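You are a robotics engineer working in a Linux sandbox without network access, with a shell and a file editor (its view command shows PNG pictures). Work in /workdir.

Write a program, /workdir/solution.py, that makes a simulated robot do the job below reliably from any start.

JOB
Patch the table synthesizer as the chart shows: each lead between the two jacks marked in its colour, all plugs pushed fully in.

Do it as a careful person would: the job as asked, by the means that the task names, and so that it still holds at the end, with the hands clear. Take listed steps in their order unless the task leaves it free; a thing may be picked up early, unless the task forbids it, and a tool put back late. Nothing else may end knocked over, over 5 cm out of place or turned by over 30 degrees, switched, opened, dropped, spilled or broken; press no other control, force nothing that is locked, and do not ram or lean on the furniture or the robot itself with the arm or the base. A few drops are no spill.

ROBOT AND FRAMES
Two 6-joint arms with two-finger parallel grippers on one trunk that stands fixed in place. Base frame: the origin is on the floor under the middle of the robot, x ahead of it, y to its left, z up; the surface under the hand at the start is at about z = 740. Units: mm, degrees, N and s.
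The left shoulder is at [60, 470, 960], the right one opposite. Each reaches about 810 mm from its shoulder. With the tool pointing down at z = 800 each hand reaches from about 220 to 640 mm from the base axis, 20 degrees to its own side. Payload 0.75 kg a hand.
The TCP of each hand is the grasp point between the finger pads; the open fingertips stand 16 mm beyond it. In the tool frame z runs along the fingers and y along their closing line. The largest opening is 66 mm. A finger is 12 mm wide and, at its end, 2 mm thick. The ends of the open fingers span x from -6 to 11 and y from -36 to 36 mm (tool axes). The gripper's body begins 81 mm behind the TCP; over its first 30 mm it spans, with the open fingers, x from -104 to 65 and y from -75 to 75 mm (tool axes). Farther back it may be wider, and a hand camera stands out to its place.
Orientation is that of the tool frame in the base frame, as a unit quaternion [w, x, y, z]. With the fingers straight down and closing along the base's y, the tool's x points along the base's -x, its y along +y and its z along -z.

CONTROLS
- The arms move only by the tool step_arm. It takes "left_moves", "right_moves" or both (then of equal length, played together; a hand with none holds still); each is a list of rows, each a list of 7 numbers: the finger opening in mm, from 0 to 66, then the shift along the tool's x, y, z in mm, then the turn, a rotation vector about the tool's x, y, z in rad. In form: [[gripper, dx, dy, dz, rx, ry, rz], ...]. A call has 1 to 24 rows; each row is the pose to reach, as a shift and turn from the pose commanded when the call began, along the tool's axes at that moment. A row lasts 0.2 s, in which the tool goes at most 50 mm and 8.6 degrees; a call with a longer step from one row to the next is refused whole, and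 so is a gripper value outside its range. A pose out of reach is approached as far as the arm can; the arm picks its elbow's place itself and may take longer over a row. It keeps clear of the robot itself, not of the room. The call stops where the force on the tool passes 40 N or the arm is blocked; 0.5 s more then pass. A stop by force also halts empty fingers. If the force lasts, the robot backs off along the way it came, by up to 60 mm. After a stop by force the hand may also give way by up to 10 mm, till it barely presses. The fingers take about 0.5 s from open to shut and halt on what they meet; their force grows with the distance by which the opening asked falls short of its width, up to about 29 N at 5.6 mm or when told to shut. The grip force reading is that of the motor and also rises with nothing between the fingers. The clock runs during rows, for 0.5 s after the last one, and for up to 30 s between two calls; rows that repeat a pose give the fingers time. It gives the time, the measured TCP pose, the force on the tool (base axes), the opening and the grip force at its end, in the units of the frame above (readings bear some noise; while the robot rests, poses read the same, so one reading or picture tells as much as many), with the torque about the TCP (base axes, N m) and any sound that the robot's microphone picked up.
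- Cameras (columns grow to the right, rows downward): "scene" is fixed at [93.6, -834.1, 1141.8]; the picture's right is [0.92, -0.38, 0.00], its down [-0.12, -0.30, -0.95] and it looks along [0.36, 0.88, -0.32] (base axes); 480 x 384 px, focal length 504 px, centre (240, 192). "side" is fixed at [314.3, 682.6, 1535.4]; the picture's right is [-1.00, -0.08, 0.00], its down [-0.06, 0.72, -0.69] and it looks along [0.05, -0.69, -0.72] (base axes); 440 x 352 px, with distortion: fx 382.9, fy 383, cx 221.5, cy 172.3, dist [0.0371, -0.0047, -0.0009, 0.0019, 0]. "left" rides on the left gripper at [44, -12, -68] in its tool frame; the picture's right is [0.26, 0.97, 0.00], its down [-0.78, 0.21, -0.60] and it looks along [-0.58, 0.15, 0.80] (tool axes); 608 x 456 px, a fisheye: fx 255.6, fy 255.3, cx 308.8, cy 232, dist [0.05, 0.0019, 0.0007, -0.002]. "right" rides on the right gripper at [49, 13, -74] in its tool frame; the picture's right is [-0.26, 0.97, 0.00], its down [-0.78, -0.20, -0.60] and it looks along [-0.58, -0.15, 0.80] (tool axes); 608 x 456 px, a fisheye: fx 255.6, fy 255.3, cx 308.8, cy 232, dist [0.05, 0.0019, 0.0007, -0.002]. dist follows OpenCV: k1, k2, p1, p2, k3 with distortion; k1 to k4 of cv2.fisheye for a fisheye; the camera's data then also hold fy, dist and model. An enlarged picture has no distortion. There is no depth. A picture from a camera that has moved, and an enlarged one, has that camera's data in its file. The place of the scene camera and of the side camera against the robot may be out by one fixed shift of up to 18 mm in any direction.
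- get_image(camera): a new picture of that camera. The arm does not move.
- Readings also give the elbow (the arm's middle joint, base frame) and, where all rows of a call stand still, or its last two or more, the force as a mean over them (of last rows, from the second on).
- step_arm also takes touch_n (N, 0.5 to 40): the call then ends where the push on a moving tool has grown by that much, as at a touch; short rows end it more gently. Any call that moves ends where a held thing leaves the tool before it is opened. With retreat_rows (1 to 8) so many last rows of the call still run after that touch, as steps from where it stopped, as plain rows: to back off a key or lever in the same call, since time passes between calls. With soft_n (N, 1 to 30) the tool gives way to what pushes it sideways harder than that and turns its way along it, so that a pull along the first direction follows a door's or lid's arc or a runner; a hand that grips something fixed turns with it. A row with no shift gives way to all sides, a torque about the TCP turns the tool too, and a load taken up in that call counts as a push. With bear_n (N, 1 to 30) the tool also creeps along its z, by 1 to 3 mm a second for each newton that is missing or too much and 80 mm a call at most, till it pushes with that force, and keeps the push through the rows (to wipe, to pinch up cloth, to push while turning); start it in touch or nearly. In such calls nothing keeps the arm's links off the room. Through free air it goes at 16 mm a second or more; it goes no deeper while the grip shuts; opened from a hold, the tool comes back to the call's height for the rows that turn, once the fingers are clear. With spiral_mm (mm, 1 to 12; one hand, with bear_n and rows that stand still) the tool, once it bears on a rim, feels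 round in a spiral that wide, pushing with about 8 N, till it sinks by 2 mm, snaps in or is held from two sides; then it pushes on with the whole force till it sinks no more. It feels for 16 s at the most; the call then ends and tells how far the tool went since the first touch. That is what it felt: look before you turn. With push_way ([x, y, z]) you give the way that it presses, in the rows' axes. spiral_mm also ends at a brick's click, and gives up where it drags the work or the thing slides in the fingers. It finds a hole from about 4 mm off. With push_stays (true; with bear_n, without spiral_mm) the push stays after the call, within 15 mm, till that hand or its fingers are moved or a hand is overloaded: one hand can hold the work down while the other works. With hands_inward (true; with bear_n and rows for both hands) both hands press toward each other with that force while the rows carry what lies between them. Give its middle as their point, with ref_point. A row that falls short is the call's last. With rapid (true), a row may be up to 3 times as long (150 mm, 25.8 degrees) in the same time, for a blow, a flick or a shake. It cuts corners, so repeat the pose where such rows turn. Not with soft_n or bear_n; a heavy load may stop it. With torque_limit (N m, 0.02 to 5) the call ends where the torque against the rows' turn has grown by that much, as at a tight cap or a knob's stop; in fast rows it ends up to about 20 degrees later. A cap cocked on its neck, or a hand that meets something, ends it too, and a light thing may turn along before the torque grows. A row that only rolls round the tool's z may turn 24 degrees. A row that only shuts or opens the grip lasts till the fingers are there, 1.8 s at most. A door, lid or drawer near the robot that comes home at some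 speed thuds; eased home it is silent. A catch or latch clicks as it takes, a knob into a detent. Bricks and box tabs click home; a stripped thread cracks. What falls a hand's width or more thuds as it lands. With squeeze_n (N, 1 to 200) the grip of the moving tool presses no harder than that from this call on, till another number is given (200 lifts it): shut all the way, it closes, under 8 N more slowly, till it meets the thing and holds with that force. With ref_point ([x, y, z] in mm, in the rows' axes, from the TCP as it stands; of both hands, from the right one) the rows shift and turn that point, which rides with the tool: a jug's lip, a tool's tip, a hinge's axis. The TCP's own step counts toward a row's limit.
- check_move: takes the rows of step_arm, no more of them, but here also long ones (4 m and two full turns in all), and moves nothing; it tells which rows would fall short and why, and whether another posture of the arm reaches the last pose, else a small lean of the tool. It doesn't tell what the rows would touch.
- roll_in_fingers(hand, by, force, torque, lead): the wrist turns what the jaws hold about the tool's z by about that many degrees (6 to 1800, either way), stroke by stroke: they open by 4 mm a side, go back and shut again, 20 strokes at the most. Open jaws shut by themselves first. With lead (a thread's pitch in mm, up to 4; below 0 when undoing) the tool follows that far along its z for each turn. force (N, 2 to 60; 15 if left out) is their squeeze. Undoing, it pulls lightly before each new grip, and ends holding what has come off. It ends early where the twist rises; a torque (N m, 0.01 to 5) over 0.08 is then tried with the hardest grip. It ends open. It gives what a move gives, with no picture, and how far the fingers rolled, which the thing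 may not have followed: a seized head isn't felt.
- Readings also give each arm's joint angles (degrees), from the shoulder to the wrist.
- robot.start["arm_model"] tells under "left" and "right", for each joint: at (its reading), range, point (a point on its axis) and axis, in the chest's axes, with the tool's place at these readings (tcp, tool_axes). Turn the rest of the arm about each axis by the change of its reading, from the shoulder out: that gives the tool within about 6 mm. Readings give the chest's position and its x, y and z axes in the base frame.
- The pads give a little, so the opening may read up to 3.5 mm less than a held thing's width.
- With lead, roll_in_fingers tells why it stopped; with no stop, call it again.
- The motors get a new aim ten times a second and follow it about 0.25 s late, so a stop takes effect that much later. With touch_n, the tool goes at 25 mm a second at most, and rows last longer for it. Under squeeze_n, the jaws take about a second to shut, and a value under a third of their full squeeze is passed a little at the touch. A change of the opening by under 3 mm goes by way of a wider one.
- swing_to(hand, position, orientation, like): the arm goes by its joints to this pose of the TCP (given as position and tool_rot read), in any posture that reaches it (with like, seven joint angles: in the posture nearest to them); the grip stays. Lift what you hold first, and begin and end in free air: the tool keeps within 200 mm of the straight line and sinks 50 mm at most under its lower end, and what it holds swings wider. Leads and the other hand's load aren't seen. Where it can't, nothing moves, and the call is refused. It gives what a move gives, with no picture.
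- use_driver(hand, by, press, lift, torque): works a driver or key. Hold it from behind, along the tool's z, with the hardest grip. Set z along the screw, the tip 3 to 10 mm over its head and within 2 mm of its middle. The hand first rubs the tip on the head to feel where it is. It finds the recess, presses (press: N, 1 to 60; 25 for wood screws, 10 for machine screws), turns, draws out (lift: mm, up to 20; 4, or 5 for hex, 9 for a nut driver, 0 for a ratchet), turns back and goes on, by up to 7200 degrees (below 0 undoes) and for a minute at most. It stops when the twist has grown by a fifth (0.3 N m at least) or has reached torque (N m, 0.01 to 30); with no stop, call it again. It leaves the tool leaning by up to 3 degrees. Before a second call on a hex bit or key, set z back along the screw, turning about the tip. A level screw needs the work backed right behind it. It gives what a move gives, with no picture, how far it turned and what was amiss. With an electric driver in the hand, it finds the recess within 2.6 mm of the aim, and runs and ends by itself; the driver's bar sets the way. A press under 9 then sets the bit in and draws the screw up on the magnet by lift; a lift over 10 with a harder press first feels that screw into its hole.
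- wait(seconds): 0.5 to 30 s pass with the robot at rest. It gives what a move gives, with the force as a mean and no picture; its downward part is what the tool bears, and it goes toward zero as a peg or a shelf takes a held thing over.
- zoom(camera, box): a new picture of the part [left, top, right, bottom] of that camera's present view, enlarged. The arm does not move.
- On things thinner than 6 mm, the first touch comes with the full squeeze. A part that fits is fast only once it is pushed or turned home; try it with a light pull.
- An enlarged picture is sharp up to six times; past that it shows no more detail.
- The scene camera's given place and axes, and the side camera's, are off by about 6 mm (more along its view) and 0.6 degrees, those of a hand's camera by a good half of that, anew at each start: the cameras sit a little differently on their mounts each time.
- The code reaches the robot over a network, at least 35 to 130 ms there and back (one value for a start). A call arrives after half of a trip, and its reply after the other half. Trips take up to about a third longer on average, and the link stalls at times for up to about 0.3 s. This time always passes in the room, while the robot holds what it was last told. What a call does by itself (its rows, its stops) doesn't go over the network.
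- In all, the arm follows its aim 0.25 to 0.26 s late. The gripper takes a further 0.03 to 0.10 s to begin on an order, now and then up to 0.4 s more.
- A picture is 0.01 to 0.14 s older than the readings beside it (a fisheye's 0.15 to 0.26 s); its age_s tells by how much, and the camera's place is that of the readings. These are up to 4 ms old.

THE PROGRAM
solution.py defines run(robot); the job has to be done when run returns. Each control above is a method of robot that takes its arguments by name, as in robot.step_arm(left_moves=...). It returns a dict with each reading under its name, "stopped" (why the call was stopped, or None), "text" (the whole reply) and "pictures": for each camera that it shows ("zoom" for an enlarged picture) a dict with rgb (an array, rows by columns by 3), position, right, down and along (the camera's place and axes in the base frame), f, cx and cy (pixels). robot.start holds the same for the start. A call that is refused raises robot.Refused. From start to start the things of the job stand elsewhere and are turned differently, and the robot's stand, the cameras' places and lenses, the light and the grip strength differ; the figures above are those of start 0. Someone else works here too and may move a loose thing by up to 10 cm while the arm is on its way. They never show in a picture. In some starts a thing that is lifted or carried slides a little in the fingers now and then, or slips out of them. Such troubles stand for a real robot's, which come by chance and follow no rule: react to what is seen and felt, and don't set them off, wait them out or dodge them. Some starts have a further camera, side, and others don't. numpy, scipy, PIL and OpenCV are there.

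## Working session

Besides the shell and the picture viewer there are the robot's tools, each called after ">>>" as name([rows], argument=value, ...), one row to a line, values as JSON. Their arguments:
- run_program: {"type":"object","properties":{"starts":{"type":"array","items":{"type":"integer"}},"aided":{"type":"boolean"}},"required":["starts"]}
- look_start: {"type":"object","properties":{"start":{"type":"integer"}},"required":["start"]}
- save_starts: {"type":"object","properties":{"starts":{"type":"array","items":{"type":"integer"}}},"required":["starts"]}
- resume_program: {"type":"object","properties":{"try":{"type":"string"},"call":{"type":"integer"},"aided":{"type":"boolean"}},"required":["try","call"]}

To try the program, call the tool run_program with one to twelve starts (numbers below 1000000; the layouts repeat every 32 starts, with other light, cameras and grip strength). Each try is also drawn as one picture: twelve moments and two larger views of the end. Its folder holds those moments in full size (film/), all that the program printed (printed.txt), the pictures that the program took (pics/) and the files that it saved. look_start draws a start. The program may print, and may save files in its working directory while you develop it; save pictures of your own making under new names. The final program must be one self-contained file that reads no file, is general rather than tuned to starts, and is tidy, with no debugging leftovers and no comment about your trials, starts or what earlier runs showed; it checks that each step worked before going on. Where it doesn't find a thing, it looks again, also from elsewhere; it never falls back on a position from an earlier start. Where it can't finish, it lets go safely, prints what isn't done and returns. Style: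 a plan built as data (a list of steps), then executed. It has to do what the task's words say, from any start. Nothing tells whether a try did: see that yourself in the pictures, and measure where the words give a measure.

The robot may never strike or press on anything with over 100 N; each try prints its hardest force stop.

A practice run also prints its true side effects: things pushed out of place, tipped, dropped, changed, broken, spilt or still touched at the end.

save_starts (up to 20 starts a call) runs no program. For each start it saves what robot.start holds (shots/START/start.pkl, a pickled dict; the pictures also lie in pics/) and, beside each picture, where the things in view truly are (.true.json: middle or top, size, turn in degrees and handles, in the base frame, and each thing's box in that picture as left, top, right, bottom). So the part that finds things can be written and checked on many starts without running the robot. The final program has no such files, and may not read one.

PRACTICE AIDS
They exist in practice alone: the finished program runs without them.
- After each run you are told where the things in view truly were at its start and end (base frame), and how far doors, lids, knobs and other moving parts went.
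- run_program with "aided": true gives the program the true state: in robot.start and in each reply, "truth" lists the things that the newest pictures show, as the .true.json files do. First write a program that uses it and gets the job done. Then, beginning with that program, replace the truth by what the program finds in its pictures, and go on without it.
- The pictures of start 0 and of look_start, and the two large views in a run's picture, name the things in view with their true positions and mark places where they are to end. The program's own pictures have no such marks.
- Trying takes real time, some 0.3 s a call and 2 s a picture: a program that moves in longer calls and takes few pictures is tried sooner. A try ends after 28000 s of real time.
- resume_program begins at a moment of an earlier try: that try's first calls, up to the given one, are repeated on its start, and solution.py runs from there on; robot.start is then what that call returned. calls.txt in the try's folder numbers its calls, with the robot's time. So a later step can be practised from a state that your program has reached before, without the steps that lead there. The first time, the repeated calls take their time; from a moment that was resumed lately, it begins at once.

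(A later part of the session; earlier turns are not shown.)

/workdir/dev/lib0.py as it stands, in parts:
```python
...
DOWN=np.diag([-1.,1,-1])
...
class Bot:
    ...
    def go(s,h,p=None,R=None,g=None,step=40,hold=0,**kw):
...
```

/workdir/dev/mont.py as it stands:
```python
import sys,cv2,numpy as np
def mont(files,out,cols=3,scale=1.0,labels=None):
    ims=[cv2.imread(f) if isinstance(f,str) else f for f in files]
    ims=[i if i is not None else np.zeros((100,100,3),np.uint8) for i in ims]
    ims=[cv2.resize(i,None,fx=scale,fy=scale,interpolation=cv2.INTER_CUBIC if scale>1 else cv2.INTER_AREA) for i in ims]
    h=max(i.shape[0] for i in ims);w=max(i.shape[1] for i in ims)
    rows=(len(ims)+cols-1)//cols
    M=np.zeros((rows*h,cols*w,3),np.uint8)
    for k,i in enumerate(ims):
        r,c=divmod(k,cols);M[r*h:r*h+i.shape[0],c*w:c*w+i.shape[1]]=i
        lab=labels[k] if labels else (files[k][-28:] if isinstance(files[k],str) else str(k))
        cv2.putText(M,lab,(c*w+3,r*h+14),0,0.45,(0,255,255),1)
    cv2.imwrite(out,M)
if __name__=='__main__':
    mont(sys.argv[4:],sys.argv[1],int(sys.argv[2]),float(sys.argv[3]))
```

View /workdir/view/a.png

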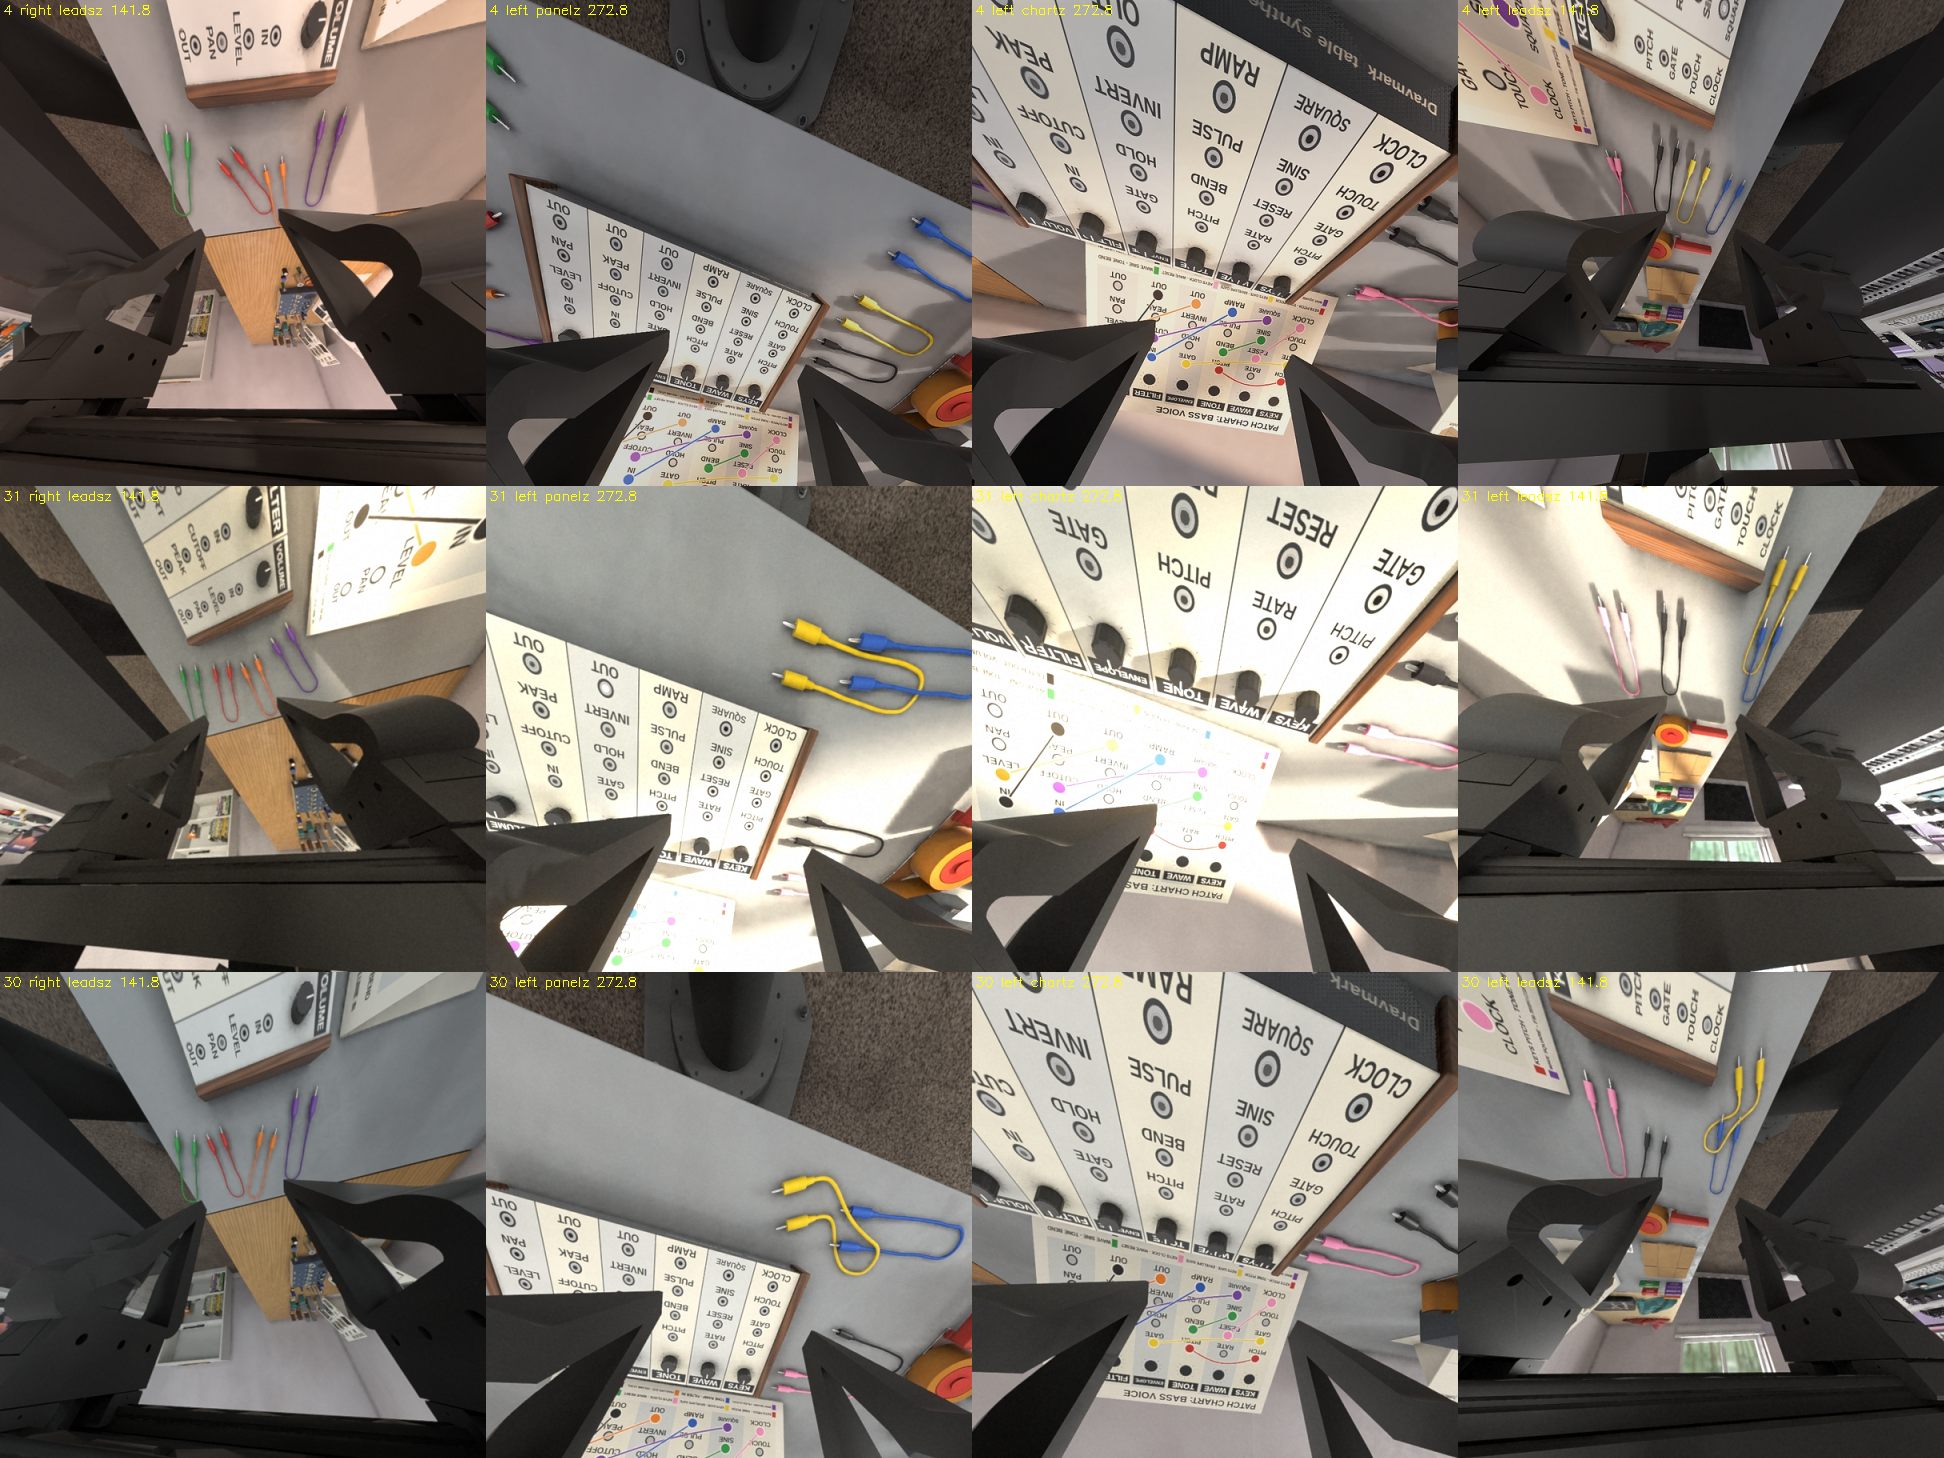

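View /workdir/view/b.png

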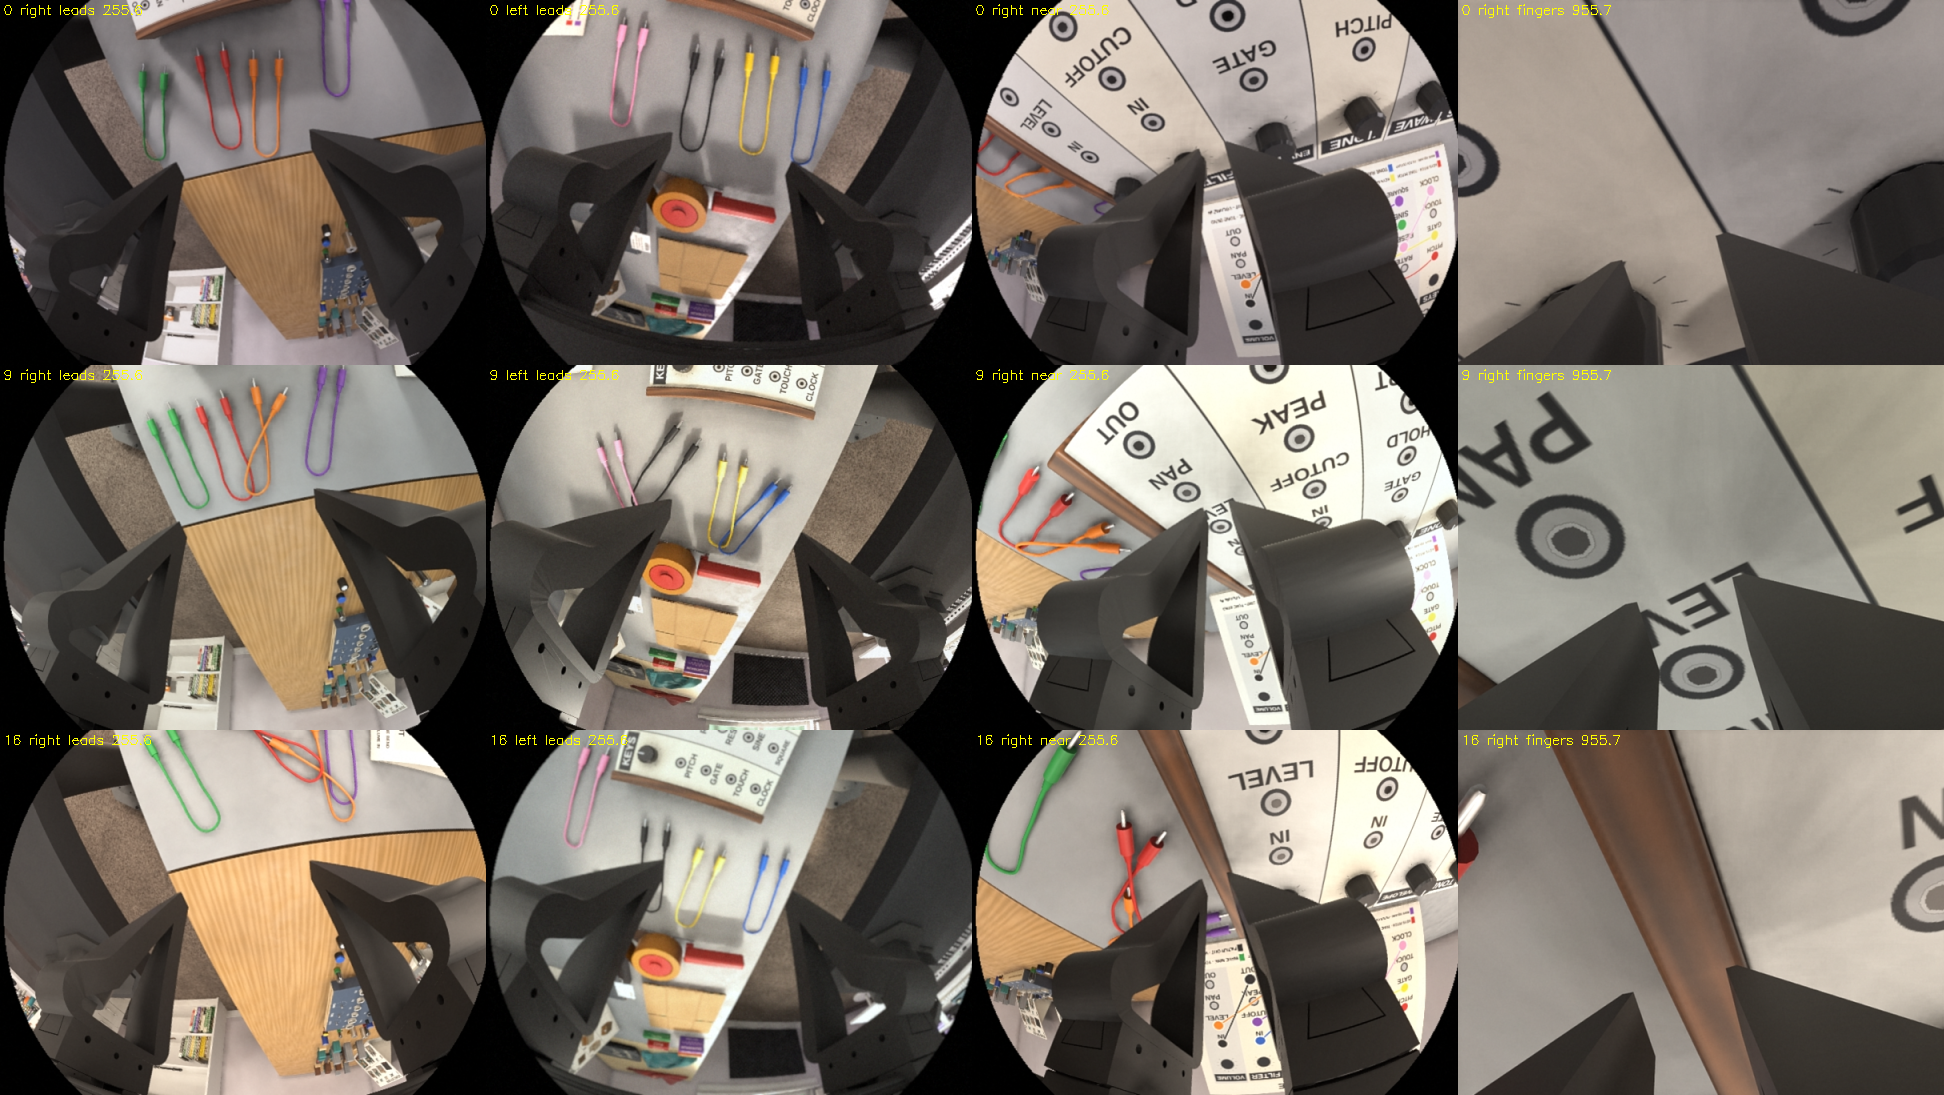

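```bash
cd /workdir; cat > dev/geo0.py <<'E'
import pickle,sys,json,numpy as np,cv2
sys.path.insert(0,'/workdir/dev')
from mont import mont
from scipy.optimize import least_squares
from scipy.spatial.transform import Rotation as Rot
np.set_printoptions(precision=2,suppress=True,linewidth=200)
def rv(v): return Rot.from_rotvec(v).as_matrix()
def proj(p,X,dp=np.zeros(6)):
    R=rv(dp[3:])@np.column_stack([p['right'],p['down'],p['along']])
    d=(np.asarray(X,float)-p['position']-dp[:3])@R; x,y,z=d[...,0],d[...,1],d[...,2]
    if p.get('model')=='fisheye':
        r=np.hypot(x,y);t=np.arctan2(r,z);k=p['dist'];td=t*(1+k[0]*t**2+k[1]*t**4+k[2]*t**6+k[3]*t**8)
        return np.stack([p['cx']+p['f']*td*x/r,p['cy']+p['fy']*td*y/r],-1)
    x,y=x/z,y/z
    if p.get('model')=='radial':
        k1,k2,p1,p2,k3=p['dist'];r2=x*x+y*y;s=1+k1*r2+k2*r2*r2
        x,y=x*s+2*p1*x*y+p2*(r2+2*x*x),y*s+p1*(r2+2*y*y)+2*p2*x*y
    return np.stack([p['cx']+p['f']*x,p['cy']+p.get('fy',p['f'])*y],-1)
def rect(p,z,x0,x1,y0,y1,s):
    xs=np.arange(x1,x0,-1/s);ys=np.arange(y1,y0,-1/s)
    X=np.stack(np.broadcast_arrays(xs[:,None],ys[None],z),-1).astype(float)
    u=(proj(p,X)-0.5).astype(np.float32)
    return cv2.remap(p['rgb'],u[...,0],u[...,1],cv2.INTER_CUBIC),X
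E
python3 - <<'E'
from dev.geo0 import *
def load(f):
    p={k:np.array(v) if isinstance(v,list) else v for k,v in json.load(open(f+'.json')).items()};p['rgb']=cv2.imread(f+'.png')[:,:,::-1].copy();return p
p=load('runs/004_start2/pics/002_zoom')
a,X=rect(p,785,330,600,-180,220,2)
out,_=pickle.load(open('runs/007_start0/snaps.pkl','rb'))
q=[o[2] for o in out if o[0]=='panelz'][0]
b,X=rect(q,785,330,600,-180,220,2)
mont([a[:,:,::-1].copy(),b[:,:,::-1].copy()],'view/a.png',2)
E
```

```text
(no output)
```

View /workdir/view/a.png

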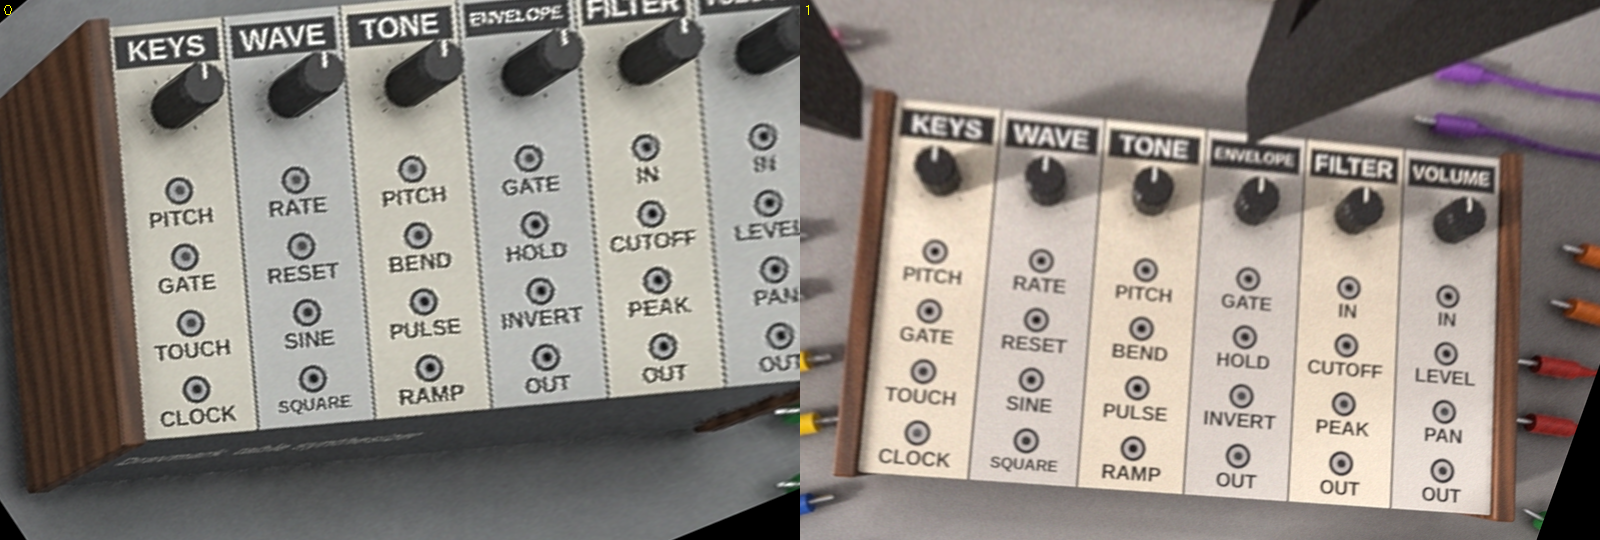

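```bash
cd /workdir; cat >> dev/geo0.py <<'E'
def rings(img,s,ro=6.3,ri=4.0,th=0.45):
    g=cv2.cvtColor(img,cv2.COLOR_RGB2GRAY).astype(np.float32)
    n=int(8*s);yy,xx=np.mgrid[-n:n+1,-n:n+1]/s;r=np.hypot(xx,yy)
    t=np.ones_like(r);t[(r<ro)&(r>ri)]=0;t[r<=ri]=0.7;t[r<2]=0.25
    t=cv2.GaussianBlur(t.astype(np.float32),(0,0),0.7*s)
    m=cv2.matchTemplate(g,t,cv2.TM_CCOEFF_NORMED)
    pk=(m==cv2.dilate(m,np.ones((int(8*s),)*2)))&(m>th)
    r,c=np.nonzero(pk);return r+n,c+n,m[r,c]
IJ=np.array([(c,r) for c in range(6) for r in range(4)])
def grid(pc,pr): return np.column_stack([(1.5-IJ[:,1])*pr,(2.5-IJ[:,0])*pc,0*IJ[:,0]])
def lattice(P,w):
    from scipy.spatial import cKDTree
    T=cKDTree(P);best=(0,)
    A=np.column_stack([IJ,np.ones(24)])
    for a in P:
        d=P-a
        cs=d[(d[:,1]<-46)&(d[:,1]>-66)&(abs(d[:,0])<16)];rs=d[(d[:,0]<-25)&(d[:,0]>-39)&(abs(d[:,1])<11)]
        for c in cs:
            for r in rs:
                for ij in IJ:
                    Q=a+(IJ-ij)@np.array([c,r])
                    for it in range(2):
                        e,k=T.query(Q);ok=e<6
                        if ok.sum()<8: break
                        Q=A@np.linalg.lstsq(A[ok],P[k[ok]],rcond=None)[0]
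                    sc=w[k[ok]].sum()
                    if sc>best[0]: best=(sc,ok,k)
        if best[0]>15: break
    return best
E
python3 - <<'E'
from dev.geo0 import *
for s in range(32):
    d=pickle.load(open(f'shots/{s}/start.pkl','rb'));res=[];obs=[]
    for c in ('scene','side','left','right'):
        p=d['pictures'][c]
        a,X=rect(p,785,280,680,-300,300,1.5)
        r,cc,w=rings(a,1.5);P=X[r,cc,:2]
        b=lattice(P,w) if len(P)>8 else (0,)
        if b[0]==0 or b[1].sum()<14: res.append(f'{c} -');continue
        ok,k=b[1:];M=np.linalg.lstsq(np.column_stack([IJ-[2.5,1.5],np.ones(24)])[ok],P[k[ok]],rcond=None)[0]
        res.append(f"{c} n{ok.sum()} {np.linalg.norm(M[0]):.1f} {np.linalg.norm(M[1]):.1f} c{M[2].round()} a{np.degrees(np.arctan2(M[0,0],-M[0,1])):.0f}")
    print(s,' | '.join(res))
E
```

```text
0 scene n24 60.0 35.1 c[459.  74.] a-3 | side n23 58.5 33.3 c[425. -35.] a-4 | left n21 54.2 30.6 c[427.  14.] a-5 | right n21 61.2 33.3 c[397.  36.] a-2
1 scene n24 56.3 34.3 c[503. 100.] a-1 | side n24 57.6 33.0 c[445. 125.] a-1 | left n20 58.5 33.0 c[450.  97.] a-0 | right n19 55.9 31.6 c[450.  96.] a-1
2 scene n24 58.6 35.1 c[503. -16.] a5 | side n24 58.3 33.4 c[446. -48.] a5 | left n16 60.6 36.4 c[485. 126.] a-2 | right n19 62.2 33.7 c[451.  31.] a3
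3 scene n23 57.0 34.4 c[526. -33.] a9 | side n24 57.4 32.8 c[502. -72.] a9 | left - | right n16 62.0 34.3 c[494. -75.] a9
4 scene n23 60.1 35.4 c[552.  58.] a-4 | side n24 57.7 32.8 c[496.  -6.] a-4 | left n15 56.8 31.4 c[492.   5.] a-4 | right -
5 scene n22 58.2 31.8 c[388. -11.] a-2 | side n21 57.1 32.6 c[369. -53.] a-2 | left n20 55.8 32.9 c[385. -23.] a-3 | right n24 57.0 34.6 c[421. -41.] a-4
6 scene n24 59.0 35.4 c[571. -20.] a4 | side n24 57.1 32.8 c[519. -12.] a3 | left - | right -
7 scene n24 57.6 32.8 c[426.  79.] a-2 | side n24 59.5 33.8 c[457.  13.] a-1 | left n21 58.9 34.0 c[468.  55.] a1 | right n14 55.4 33.4 c[452.  43.] a-4
8 scene n22 61.4 34.8 c[475.  74.] a3 | side n23 58.8 33.4 c[433.   5.] a3 | left n22 56.8 33.2 c[456.  57.] a5 | right n16 58.1 33.8 c[453.  59.] a3
9 scene n24 57.4 32.9 c[462.  73.] a5 | side n23 57.3 35.0 c[510.  78.] a6 | left n20 58.5 32.4 c[462.  58.] a6 | right -
10 scene n20 63.2 35.3 c[502.  82.] a-2 | side n24 58.0 33.2 c[472. 125.] a-1 | left n18 60.1 33.5 c[475. 100.] a3 | right -
11 scene n24 59.5 35.5 c[538.  42.] a9 | side n24 57.5 33.2 c[524. -26.] a8 | left - | right -
12 scene n24 57.3 34.4 c[480.   2.] a13 | side n24 57.4 33.2 c[439. -63.] a11 | left n18 57.0 31.3 c[436. -44.] a9 | right n22 53.6 31.2 c[466. -81.] a9
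13 scene n24 57.9 35.2 c[499.  94.] a1 | side n24 57.9 33.0 c[438.  44.] a0 | left n22 57.3 32.9 c[462.  53.] a1 | right n16 58.0 33.5 c[461.  69.] a-0
14 scene - | side n23 57.4 32.8 c[368.   4.] a-2 | left n21 57.3 33.9 c[419.  12.] a0 | right n24 62.8 34.3 c[377.  60.] a-3
15 scene n24 56.9 34.5 c[429.  28.] a-3 | side n24 59.5 33.4 c[393. -15.] a-3 | left n20 56.8 34.3 c[422.  10.] a-6 | right n23 55.0 32.7 c[404.  -4.] a-1
16 scene n24 57.9 32.3 c[479.  88.] a-8 | side n23 57.0 32.7 c[478. 130.] a-7 | left n19 57.2 33.1 c[467. 108.] a-7 | right n15 58.6 33.4 c[469. 120.] a-9
17 scene n22 58.8 33.3 c[424. 147.] a6 | side n21 57.4 32.9 c[462. 146.] a6 | left n20 57.2 32.2 c[421. 113.] a8 | right n17 58.5 34.7 c[461. 119.] a4
18 scene n24 58.0 32.4 c[534.  25.] a10 | side n21 57.2 32.5 c[512.  54.] a10 | left - | right -
19 scene n24 57.6 33.0 c[422.  19.] a7 | side n24 56.1 32.5 c[401. -11.] a8 | left n22 56.5 32.9 c[403.   3.] a3 | right n24 59.3 33.6 c[401.  12.] a8
20 scene n24 58.1 33.2 c[ 453. -105.] a-0 | side n16 57.8 32.5 c[470. -89.] a-1 | left n19 57.1 32.2 c[460. -87.] a-1 | right n18 61.7 33.2 c[433. -63.] a-5
21 scene n24 57.4 32.6 c[403.  10.] a-1 | side n21 57.9 33.0 c[417.  62.] a-1 | left n19 56.9 32.8 c[421.  31.] a0 | right n23 54.5 32.0 c[411.   4.] a-1
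22 scene n23 60.1 35.8 c[482.  14.] a-5 | side n24 57.6 32.6 c[401.  79.] a-5 | left n19 58.1 33.2 c[420.  66.] a-4 | right n16 56.5 31.8 c[390.  55.] a-5
23 scene n24 58.0 33.1 c[493.  35.] a4 | side n24 58.3 33.2 c[505. -15.] a4 | left - | right -
24 scene n24 57.0 33.0 c[392. -11.] a0 | side n24 59.1 33.8 c[431. -49.] a1 | left n24 59.8 33.7 c[378. -41.] a-0 | right n24 58.7 33.5 c[383.  -7.] a4
25 scene n24 57.5 32.9 c[438.  98.] a4 | side n24 57.7 32.4 c[442.  62.] a3 | left n20 55.9 32.7 c[434.  84.] a2 | right n19 58.0 33.8 c[433.  75.] a4
26 scene n22 58.1 32.6 c[456.  63.] a-0 | side n24 57.3 32.9 c[450.  11.] a-1 | left n18 55.9 33.1 c[445.  60.] a-2 | right n15 58.6 30.7 c[421.   3.] a-6
27 scene n24 57.4 32.9 c[ 468. -101.] a-7 | side n19 58.1 33.3 c[481. -55.] a-7 | left n18 55.9 31.9 c[477. -60.] a-12 | right n17 61.2 33.4 c[476. -55.] a-9
28 scene n21 56.9 32.7 c[400. -49.] a-4 | side n24 58.1 33.4 c[410. -15.] a-4 | left n22 59.4 32.9 c[380. -67.] a-8 | right n18 58.7 34.2 c[422. -34.] a-3
29 scene n24 58.1 34.5 c[505. -26.] a6 | side n24 57.2 32.8 c[457. -90.] a5 | left - | right n22 52.4 33.4 c[ 507. -105.] a6
30 scene n24 57.7 32.8 c[481. -29.] a-0 | side n23 58.9 33.6 c[520. -28.] a0 | left - | right -
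31 scene n24 59.1 35.5 c[511.  43.] a0 | side n24 58.4 33.3 c[458. -37.] a0 | left - | right n21 54.8 31.8 c[445. -23.] a4
```

```bash
cd /workdir; python3 - <<'E'
from dev.geo0 import *
R=[];truth={}
for s in range(32):
    d=pickle.load(open(f'shots/{s}/start.pkl','rb'));obs=[]
    for c in ('scene','side','left','right'):
        p=d['pictures'][c]
        a,X=rect(p,785,280,680,-300,300,2)
        r,cc,w=rings(a,2);P=X[r,cc,:2]
        b=lattice(P,w) if len(P)>8 else (0,)
        if b[0]==0 or b[1].sum()<21: continue
        ok,k=b[1:];uv=proj(p,X[r,cc][k[ok]])
        T=[t for t in json.load(open(f'shots/{s}/pics/000_{c}.true.json'))['things'] if 'plug' in t['name'] and 'box' in t]
        if len(T)<2: continue
        obs.append((p,ok,uv,np.array([t['centre'] for t in T]),np.array([[(t['box'][0]+t['box'][2])/2,(t['box'][1]+t['box'][3])/2] for t in T]),c,P[k[ok]].mean(0)))
    if len(obs)<2: continue
    def f(x):
        G=grid(x[4],x[5])@rv([0,0,x[3]]).T+x[:3];r=[]
        for i,(p,ok,uv,C,B,c,_) in enumerate(obs):
            dp=x[6+6*i:12+6*i]
            r+=[(proj(p,G[ok],dp)-uv).ravel()/0.4,(proj(p,C,dp)-B).ravel()/0.7,dp[:3]/15,dp[3:]/(0.012 if c[0]=='s' else .08)]
        return np.concatenate(r)
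    x=least_squares(f,np.r_[obs[0][6],785,0,58,33,np.zeros(6*len(obs))],loss='soft_l1').x
    print(s,x[:3],round(np.degrees(x[3]),1),x[4:6],[(o[5],x[6+6*i:9+6*i].round().tolist(),np.degrees(x[9+6*i:12+6*i]).round(1).tolist()) for i,o in enumerate(obs) if s<6]);R.append(x[:6])
print(np.median(R,0),np.std(R,0))
E
```

```text
0 [427.96  -0.62 795.65] -3.0 [55.72 31.73] [('scene', [5.0, -1.0, -19.0], [0.3, 0.6, 0.1]), ('side', [-4.0, -3.0, -19.0], [0.3, -0.3, 0.7]), ('left', [-14.0, -8.0, 11.0], [-1.3, -2.1, 0.9]), ('right', [64.0, 9.0, 13.0], [-4.4, 4.9, -2.3])]
1 [451.75 107.3  798.17] -1.1 [55.37 31.87] [('scene', [-16.0, 5.0, -30.0], [-1.4, 0.0, -1.4]), ('side', [6.0, 8.0, -3.0], [-0.3, 0.1, -0.1]), ('left', [5.0, -6.0, 1.0], [1.5, -0.6, -0.5])]
2 [444.65  74.64 846.8 ] 5.3 [51.1  30.57] [('scene', [-6.0, -8.0, -21.0], [0.0, -0.3, -0.1]), ('side', [11.0, -24.0, 17.0], [1.4, 0.8, 0.4])]
3 [518.06 -40.38 793.61] 9.5 [55.86 32.55] [('scene', [-33.0, -14.0, -20.0], [0.0, -1.8, 0.3]), ('side', [17.0, 4.0, 4.0], [0.6, 0.2, 0.4])]
4 [499.31  11.31 795.57] -3.8 [55.73 31.91] [('scene', [-3.0, 10.0, -11.0], [-0.5, -0.1, -0.5]), ('side', [-3.0, -3.0, -12.0], [0.4, 0.3, -0.1])]
5 [392.95 -31.   786.95] -0.5 [56.66 32.25] [('scene', [14.0, -6.0, -31.0], [0.3, 1.2, 0.9]), ('side', [29.0, 12.0, -58.0], [-2.1, -0.0, 0.1]), ('left', [26.0, 9.0, -1.0], [-3.6, 4.2, 1.6]), ('right', [-26.0, 1.0, -9.0], [0.7, -2.1, 3.6])]
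6 [507.08   2.25 794.17] 3.2 [55.99 32.05] []
7 [463.02  65.61 794.42] -1.0 [55.97 32.22] []
8 [433.97  53.18 796.76] 3.3 [55.65 31.89] []
9 [471.1   64.1  796.18] 5.4 [55.79 31.96] []
11 [509.38   1.19 795.74] 8.4 [55.54 32.01] []
12 [457.47 -49.21 796.04] 11.3 [55.57 31.88] []
13 [451.01  61.57 797.69] 0.5 [55.41 31.72] []
14 [386.45  18.26 804.47] -2.8 [54.74 31.73] []
15 [417.58  11.65 795.61] -3.1 [55.93 32.18] []
16 [479.47 106.78 782.62] -7.2 [56.68 31.93] []
17 [432.28 111.87 795.56] 6.4 [55.58 31.85] []
18 [511.58  22.27 741.42] 10.0 [59.63 33.7 ] []
19 [401.58   2.97 794.88] 7.7 [55.84 31.94] []
21 [408.72  20.25 794.06] -1.3 [55.69 31.82] []
22 [418.17  69.29 795.91] -4.8 [55.82 31.86] []
23 [492.54  15.25 795.99] 4.0 [55.62 31.96] []
24 [388.43 -23.01 795.55] 0.4 [55.78 31.91] []
25 [439.38  70.9  770.94] 3.2 [57.15 32.25] []
26 [462.89  45.11 788.67] 0.3 [56.17 31.85] []
28 [404.84 -44.97 795.88] -3.9 [55.84 31.98] []
29 [499.85 -77.96 791.37] 4.5 [56.08 32.88] []
30 [500.28   0.93 795.3 ] 0.0 [55.77 31.95] []
31 [454.37  -7.65 798.39] 0.6 [55.62 31.75] []
[451.75  15.25 795.57   0.01  55.78  31.93] [40.01 48.51 14.98  0.08  1.2   0.48]
```

```bash
cd /workdir; cat > dev/kin0.py <<'E'
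from dev.geo0 import *
class Kin:
    def __init__(s,m,chest):
        s.at=np.radians(m['at']);s.pt=np.array(m['point'])+chest;s.ax=np.array(m['axis']);s.tcp=np.array(m['tcp'])+chest;s.R=np.array(m['tool_axes']).T
    def fk(s,q):
        R=np.eye(3);t=np.zeros(3);P=[];A=[]
        for i in range(7):
            P.append(R@s.pt[i]+t);A.append(R@s.ax[i])
            Ri=rv(s.ax[i]*(q[i]-s.at[i]));t=t+R@(s.pt[i]-Ri@s.pt[i]);R=R@Ri
        p=R@s.tcp+t;P=np.array(P);A=np.array(A)
        return p,R@s.R,np.vstack([np.cross(A,p-P).T,A.T]),P,A
def qR(q): return Rot.from_quat([q[1],q[2],q[3],q[0]]).as_matrix()
def logR(R): return Rot.from_matrix(R).as_rotvec()
E
python3 - <<'E'
from dev.kin0 import *
d=pickle.load(open('shots/14/start.pkl','rb'));K=Kin(d['arm_model']['left'],[0,0,960])
for run in('005','006'):
  for h,p,R,r in pickle.load(open(f'runs/{run}_start14/log.pkl','rb')):
    if h!='left':continue
    q=np.radians(r['left_joint angles']);pf,Rf,J,_,_=K.fk(q);pm=np.array(r['left_position']);Rm=qR(r['left_tool_rot'])
    J6=J[:,[0,1,3,4,5,6]]
    dq=np.linalg.solve(J6,np.r_[p-pm,logR(R@Rm.T)])
    tau=J6.T@np.r_[np.array(r['left_wrist_force'])/1000,r['left_ft_torque']]
    print(p,'fk',pf-pm,'q',np.degrees(q[[0,1,3,4,5,6]]),'dq',np.degrees(dq),'tau',tau)
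E
```

```text
[380. 250. 830.] fk [ 0.    0.16 -0.07] q [ 34.4  19.  110.5   0.7  49.8  58.9] dq [ 0.06  0.92 -0.6  -0.61  0.5   0.66] tau [-0.25 -0.48 -0.36 -0.09  0.07  0.  ]
[380. 250. 830.] fk [-0.25  0.35  0.03] q [ 34.4  19.  110.3   0.7  50.1 -30.5] dq [ 0.04  0.8  -0.23 -0.57  0.02  0.08] tau [ 0.05 -0.21  0.53  0.03  0.41 -0.  ]
[380. 250. 830.] fk [-0.15  0.47 -0.35] q [ 34.5  19.1 110.2   0.5  50.3  34.1] dq [-0.05  0.8  -0.2  -0.44 -0.09  0.23] tau [-0.05 -0.03  0.97 -0.    0.63  0.  ]
[382. 250. 830.] fk [-0.07  0.41 -0.22] q [ 34.5  19.2 110.1   0.5  50.3  34.1] dq [-0.22  0.94 -0.54 -0.44  0.11  0.07] tau [-0.07  0.44  1.58 -0.04  0.83 -0.03]
[384. 250. 830.] fk [ 0.11 -0.34  0.28] q [ 34.5  19.4 109.4   0.5  50.5  34.1] dq [-0.29  0.93 -0.29 -0.48  0.03 -0.11] tau [-0.21  0.11  1.15 -0.06  0.58  0.01]
[386. 250. 830.] fk [0.03 0.2  0.06] q [ 34.3  19.7 109.1   0.5  50.6  34. ] dq [-0.31  0.9  -0.38 -0.48  0.16 -0.13] tau [-0.08  0.2   1.5   0.02  0.78  0.03]
[388. 250. 830.] fk [-0.07  0.51  0.2 ] q [ 34.1  19.8 108.8   0.5  50.8  33.8] dq [-0.3   0.98 -0.43 -0.48  0.12 -0.12] tau [-0.24  0.11  1.49 -0.07  0.82  0.03]
[392. 250. 830.] fk [-0.44  0.02 -0.04] q [ 33.8  20.3 107.9   0.5  51.2  33.5] dq [-0.23  0.99 -0.34 -0.48  0.01 -0.05] tau [ 0.32 -0.18  1.16  0.2   0.7   0.06]
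[396. 250. 830.] fk [0.03 0.19 0.02] q [ 33.4  20.8 106.9   0.5  51.6  33.2] dq [-0.24  1.02 -0.25 -0.4  -0.01 -0.11] tau [ 0.07  0.2   1.24  0.03  0.61 -0.01]
[394. 250. 830.] fk [-0.07  0.19  0.02] q [ 33.4  20.8 106.9   0.5  51.6  33.2] dq [-0.07  0.76  0.19 -0.41 -0.19  0.06] tau [ 0.18 -0.17  0.58  0.06  0.41 -0.01]
[392. 250. 830.] fk [ 0.28 -0.23  0.3 ] q [ 33.5  20.8 107.    0.5  51.6  33.2] dq [-0.01  0.52  0.41 -0.36 -0.34  0.1 ] tau [-0.01 -0.23 -0.28 -0.01 -0.03  0.  ]
[390. 250. 830.] fk [-0.2   0.18  0.13] q [ 33.7  20.8 107.5   0.5  51.5  33.4] dq [-0.01  0.24  0.44 -0.48 -0.43  0.17] tau [-0.01 -0.35 -0.88 -0.05 -0.32 -0.04]
[388. 250. 830.] fk [ 0.12 -0.43  0.2 ] q [ 33.9  20.8 107.8   0.5  51.3  33.6] dq [-0.04 -0.03  0.59 -0.4  -0.62  0.1 ] tau [ 0.05 -0.54 -1.06  0.02 -0.37 -0.02]
[386. 250. 830.] fk [0.33 0.01 0.37] q [ 33.9  20.8 108.1   0.5  51.2  33.6] dq [ 0.06 -0.2   0.54 -0.41 -0.4   0.19] tau [-0.39 -0.73 -1.43 -0.08 -0.53  0.05]
[384. 250. 830.] fk [-0.15  0.27 -0.16] q [ 34.1  20.8 108.7   0.5  50.9  33.8] dq [ 0.05 -0.44  0.47 -0.45 -0.35  0.22] tau [-0.07 -0.49 -1.3   0.01 -0.53  0.01]
[382. 250. 830.] fk [-0.12 -0.2   0.04] q [ 34.3  20.8 109.    0.5  50.9  34. ] dq [ 0.07 -0.72  0.59 -0.46 -0.6   0.24] tau [-0.26  0.09 -0.9  -0.03 -0.52  0.02]
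[380. 250. 830.] fk [-0.38  0.01 -0.24] q [ 34.5  20.8 109.7   0.5  50.6  34.2] dq [ 0.05 -0.9   0.27 -0.51 -0.35  0.27] tau [-0.12 -0.11 -1.67 -0.05 -0.92 -0.01]
[380. 252. 830.] fk [ 0.14  0.   -0.03] q [ 34.5  20.8 109.8   0.5  50.5  34.2] dq [-0.25 -1.11  0.47 -0.48 -0.5  -0.05] tau [-0.25  0.17 -1.27 -0.05 -0.75  0.02]
[380. 254. 830.] fk [-0.11 -0.26 -0.32] q [ 34.4  20.8 110.1   0.5  50.3  34.1] dq [-0.34 -1.2   0.39 -0.48 -0.33 -0.14] tau [ 0.51  0.19 -1.22  0.25 -0.75  0.02]
[380. 256. 830.] fk [-0.23 -0.05  0.17] q [ 34.1  20.7 110.3   0.5  50.2  33.8] dq [-0.27 -1.4   0.58 -0.56 -0.42 -0.02] tau [ 0.09 -0.05 -1.52  0.06 -0.83  0.02]
[380. 258. 830.] fk [ 0.3  -0.25  0.54] q [ 33.9  20.5 110.8   0.5  49.8  33.6] dq [-0.34 -1.38  0.29 -0.56 -0.14 -0.09] tau [ 0.18  0.49 -1.19  0.06 -0.85  0.01]
[380. 262. 830.] fk [ 0.11  0.04 -0.17] q [ 33.3  20.3 111.2   0.5  49.8  33.1] dq [-0.27 -1.36  0.36 -0.54 -0.24 -0.03] tau [-0.31 -0.01 -1.54 -0.1  -0.86  0.01]
[380. 266. 830.] fk [0.13 0.13 0.04] q [ 32.8  19.8 112.    0.5  49.4  32.5] dq [-0.29 -1.26  0.17 -0.53 -0.16 -0.05] tau [-0.13  0.06 -1.51 -0.01 -0.86  0.02]
[380. 264. 830.] fk [ 0.13  0.03 -0.06] q [ 32.8  19.8 112.    0.5  49.4  32.5] dq [-0.03 -1.08 -0.1  -0.52 -0.06  0.21] tau [ 0.39  0.75  0.12  0.14 -0.19 -0.01]
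[380. 262. 830.] fk [ 0.17  0.28 -0.06] q [ 32.9  19.8 112.    0.5  49.4  32.6] dq [ 0.06 -0.89 -0.42 -0.44  0.16  0.24] tau [-0.1   0.58  0.41 -0.01 -0.01 -0.01]
[380. 260. 830.] fk [ 0.3  -0.06 -0.11] q [ 33.1  19.8 111.7   0.5  49.4  32.8] dq [ 0.16 -0.75 -0.34 -0.49  0.1   0.37] tau [-0.09  0.81  0.8  -0.02  0.15 -0.  ]
[380. 258. 830.] fk [0.17 0.25 0.22] q [ 33.5  19.7 111.3   0.5  49.6  33.2] dq [-0.01 -0.51 -0.26 -0.5   0.19  0.2 ] tau [-0.02  0.6   0.7  -0.02  0.11 -0.02]
[380. 256. 830.] fk [-0.04  0.19  0.1 ] q [ 33.7  19.7 111.    0.5  49.7  33.4] dq [ 0.05 -0.32 -0.24 -0.46  0.24  0.23] tau [ 0.27  0.9   1.08  0.1   0.23 -0.  ]
[380. 254. 830.] fk [ 0.19 -0.25  0.4 ] q [ 34.   19.7 110.8   0.5  49.8  33.7] dq [ 0.03 -0.18 -0.35 -0.46  0.21  0.22] tau [-0.02  0.43  0.86  0.02  0.3   0.01]
[380. 252. 830.] fk [ 0.14 -0.08  0.39] q [ 34.1  19.7 110.5   0.5  50.   33.8] dq [ 0.2  -0.05 -0.26 -0.58  0.06  0.47] tau [-0.12  0.36  0.6  -0.04  0.14  0.02]
[380. 250. 830.] fk [ 0.49 -0.    0.4 ] q [ 34.4  19.7 110.1   0.5  50.2  34.2] dq [ 0.09  0.17 -0.25 -0.54  0.07  0.32] tau [0.05 0.44 0.84 0.06 0.24 0.03]
[380. 250. 832.] fk [ 0.09 -0.45  0.5 ] q [ 34.5  19.7 110.    0.5  50.4  34.2] dq [ 0.06 -0.12 -0.17 -0.5   0.14  0.27] tau [0.26 0.1  0.93 0.12 0.46 0.01]
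[380. 250. 834.] fk [-0.47  0.13  0.01] q [ 34.5  19.7 110.    0.5  50.8  34.2] dq [ 0.02 -0.3  -0.25 -0.46  0.23  0.2 ] tau [0.12 0.57 1.15 0.09 0.38 0.02]
[380. 250. 836.] fk [-0.18  0.33 -0.09] q [ 34.5  19.7 109.9   0.5  51.   34.2] dq [-0.04 -0.54 -0.22 -0.42  0.28  0.12] tau [-0.15  0.63  0.85 -0.04  0.17 -0.  ]
[380. 250. 838.] fk [-0.47  0.33 -0.27] q [ 34.5  19.7 109.8   0.5  51.4  34.2] dq [-0.01 -0.85 -0.05 -0.43  0.01  0.14] tau [ 0.    0.89  1.07 -0.01  0.21 -0.  ]
[380. 250. 842.] fk [-0.23  0.32 -0.12] q [ 34.5  19.7 109.7   0.5  52.1  34.2] dq [-0.03 -1.23 -0.35 -0.43  0.27  0.13] tau [-0.31  1.27  0.88 -0.14 -0.01 -0.01]
[380. 250. 846.] fk [-0.21 -0.18  0.11] q [ 34.5  19.3 109.5   0.5  52.7  34.2] dq [ 0.06 -1.32 -0.36 -0.51  0.28  0.27] tau [ 0.15  1.4   0.87  0.07 -0.1   0.02]
[380. 250. 844.] fk [-0.24  0.    0.18] q [ 34.5  19.2 109.5   0.5  52.7  34.2] dq [ 0.01 -1.01 -0.24 -0.43 -0.05  0.16] tau [ 0.09  0.77 -0.14  0.05 -0.39  0.01]
[380. 250. 842.] fk [-0.35  0.11 -0.03] q [ 34.5  19.2 109.5   0.5  52.6  34.2] dq [ 0.02 -0.74 -0.14 -0.46 -0.26  0.19] tau [-0.04  0.7  -0.13 -0.04 -0.22 -0.02]
[380. 250. 840.] fk [-0.38  0.12 -0.35] q [ 34.5  19.2 109.5   0.5  52.3  34.2] dq [ 0.   -0.49  0.02 -0.42 -0.41  0.15] tau [-0.29  0.23 -0.47 -0.11 -0.28  0.  ]
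[380. 250. 838.] fk [-0.32  0.13 -0.07] q [ 34.5  19.2 109.5   0.5  52.   34.2] dq [ 0.03 -0.27  0.07 -0.49 -0.37  0.22] tau [0.39 0.22 0.   0.19 0.02 0.01]
[380. 250. 836.] fk [ 0.01  0.06 -0.08] q [ 34.5  19.2 109.5   0.5  51.4  34.2] dq [ 0.01 -0.08  0.25 -0.49 -0.33  0.19] tau [ 0.06 -0.41 -0.9   0.02 -0.31 -0.01]
[380. 250. 834.] fk [0.1  0.06 0.12] q [ 34.5  19.2 109.5   0.5  51.3  34.2] dq [ 0.01  0.17  0.27 -0.53 -0.44  0.22] tau [-0.2  -0.26 -0.73 -0.09 -0.26 -0.02]
[380. 250. 832.] fk [ 0.07 -0.17  0.2 ] q [ 34.5  19.2 109.8   0.5  50.8  34.2] dq [ 0.03  0.45 -0.01 -0.49 -0.18  0.22] tau [ 0.07 -0.88 -1.2   0.06 -0.32  0.01]
[380. 250. 830.] fk [-0.05 -0.52  0.  ] q [ 34.6  19.2 109.8   0.5  50.5  34.3] dq [-0.09  0.67  0.17 -0.32 -0.38 -0.01] tau [-0.34 -0.5  -0.62 -0.13 -0.09  0.01]
[352.57 278.09 871.86] fk [ 0.01  0.03 -0.27] q [ 13.2   9.3 127.9  52.8  51.1  61.1] dq [-0.29 -0.57  0.11 -0.65 -0.57  0.18] tau [-0.64  0.2  -0.83  0.06 -0.55 -0.01]
[352.57 278.09 781.86] fk [-0.15  0.32 -0.46] q [ 13.1  23.4 129.7  67.3  42.3  40.3] dq [-0.23  1.06 -0.2  -0.93 -0.6   0.43] tau [ 0.06 -0.55 -0.16  0.09  0.33  0.  ]
[352.57 278.09 743.86] fk [-0.36 -0.05 -0.39] q [ 13.   30.2 128.9  73.7  40.6  31.8] dq [-0.09  1.68 -0.42 -0.2  -1.06 -0.31] tau [-0.67 -4.3   2.44 -0.75  2.33  0.13]
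[352.57 278.09 743.86] fk [-0.41  0.37 -0.22] q [ 12.9  30.3 129.   73.6  41.   31.8] dq [-0.03  1.51 -0.54 -0.38 -1.48 -0.05] tau [-0.51 -1.43 -1.35  0.4  -0.08  0.01]
[352.57 278.09 831.86] fk [-0.71  0.3  -0.22] q [ 12.9  15.  130.   58.1  47.8  52.4] dq [-0.07  0.26 -0.58 -0.24 -1.59  0.22] tau [-0.25  0.94  0.3  -0.17 -0.53  0.02]
[352.57 278.09 871.86] fk [0.22 0.04 0.32] q [ 51.6  29.5  97.5 -32.4  93.1 146.9] dq [-0.38  2.99 -1.7  -0.41  0.71  0.42] tau [-0.36 -0.02  0.67  0.1   0.3  -0.  ]
[352.57 278.09 871.86] fk [-0.06  0.17 -0.06] q [ 55.3   2.8 145.6 -95.6  40.  138.7] dq [-0.48  1.89 -0.49 -1.52  0.48  1.82] tau [ 0.66  0.83 -0.64 -0.19 -0.66  0.01]
[352.57 278.09 801.86] fk [-0.06 -0.02  0.01] q [  55.3   18.1  146.  -114.5   44.2  163.9] dq [-0.5   3.5  -0.83 -0.5   1.01  0.79] tau [ 0.21 -0.27 -0.23 -0.1  -0.09 -0.  ]
[ 352.57  278.09 1101.86] fk [0.08 0.16 0.08] q [ 54.1 -24.8 119.9 -47.2  58.1  69.5] dq [ 0.73  1.59 -0.11 -1.83  0.44  2.56] tau [ 0.02  0.74  1.07  0.3   0.16 -0.04]
```

```bash
cd /workdir; cat dev/lib0.py > solution.py; cat >> solution.py <<'E'
def run(robot):
    import io,contextlib
    C={340.8:(428,0),379.7:(471,64),342.2:(499,11),351.3:(457,-49)}[robot.start['left_position'][0]]
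    rng=np.random.default_rng(0)
    with contextlib.redirect_stdout(io.StringIO()):
      b=Bot(robot); out=[]
      def snap(h,tag,box=None):
        r=robot.get_image(camera=h) if box is None else robot.zoom(camera=h,box=box)
        out.append((tag,h,list(r['pictures'].values())[0],{k:v for k,v in b.last.items() if k not in('pictures','truth')},b.cmd[h]))
      b.go('right',[330,-380,1000],DOWN)
      for h,sg in(('left',1),('right',-1)):
        for i in range(26):
            yaw=0 if i<2 else sg*np.radians([0,30,60,90,110,60,20,-20,-50,-90,-120,-60][(i-2)//2])+rng.normal()*.1
            tilt=0 if i<2 else rng.uniform(-.1,.5)
            R=rv([0,0,yaw])@rv([rng.normal()*.1*(i>1),-tilt,0])@DOWN
            dist=(220,170)[i] if i<2 else rng.uniform(90,190)
            P=np.array([*C,795])-R@np.array([44-(dist+68)*0.15,0,dist])+np.r_[rng.normal()*10,rng.uniform(-90,90),0]*(i>1)
            b.go(h,P,R,g=66,hold=1); snap(h,'cal')
            if i==2:
                for g in (66,40,20,8):
                    b.go(h,g=g,hold=2); snap(h,'fing',[210,90,410,290])
        b.go(h,[330,sg*380,1000],DOWN)
      pickle.dump((out,robot.start['arm_model']),open('snaps.pkl','wb'))
E
```

```text
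(no output)
```

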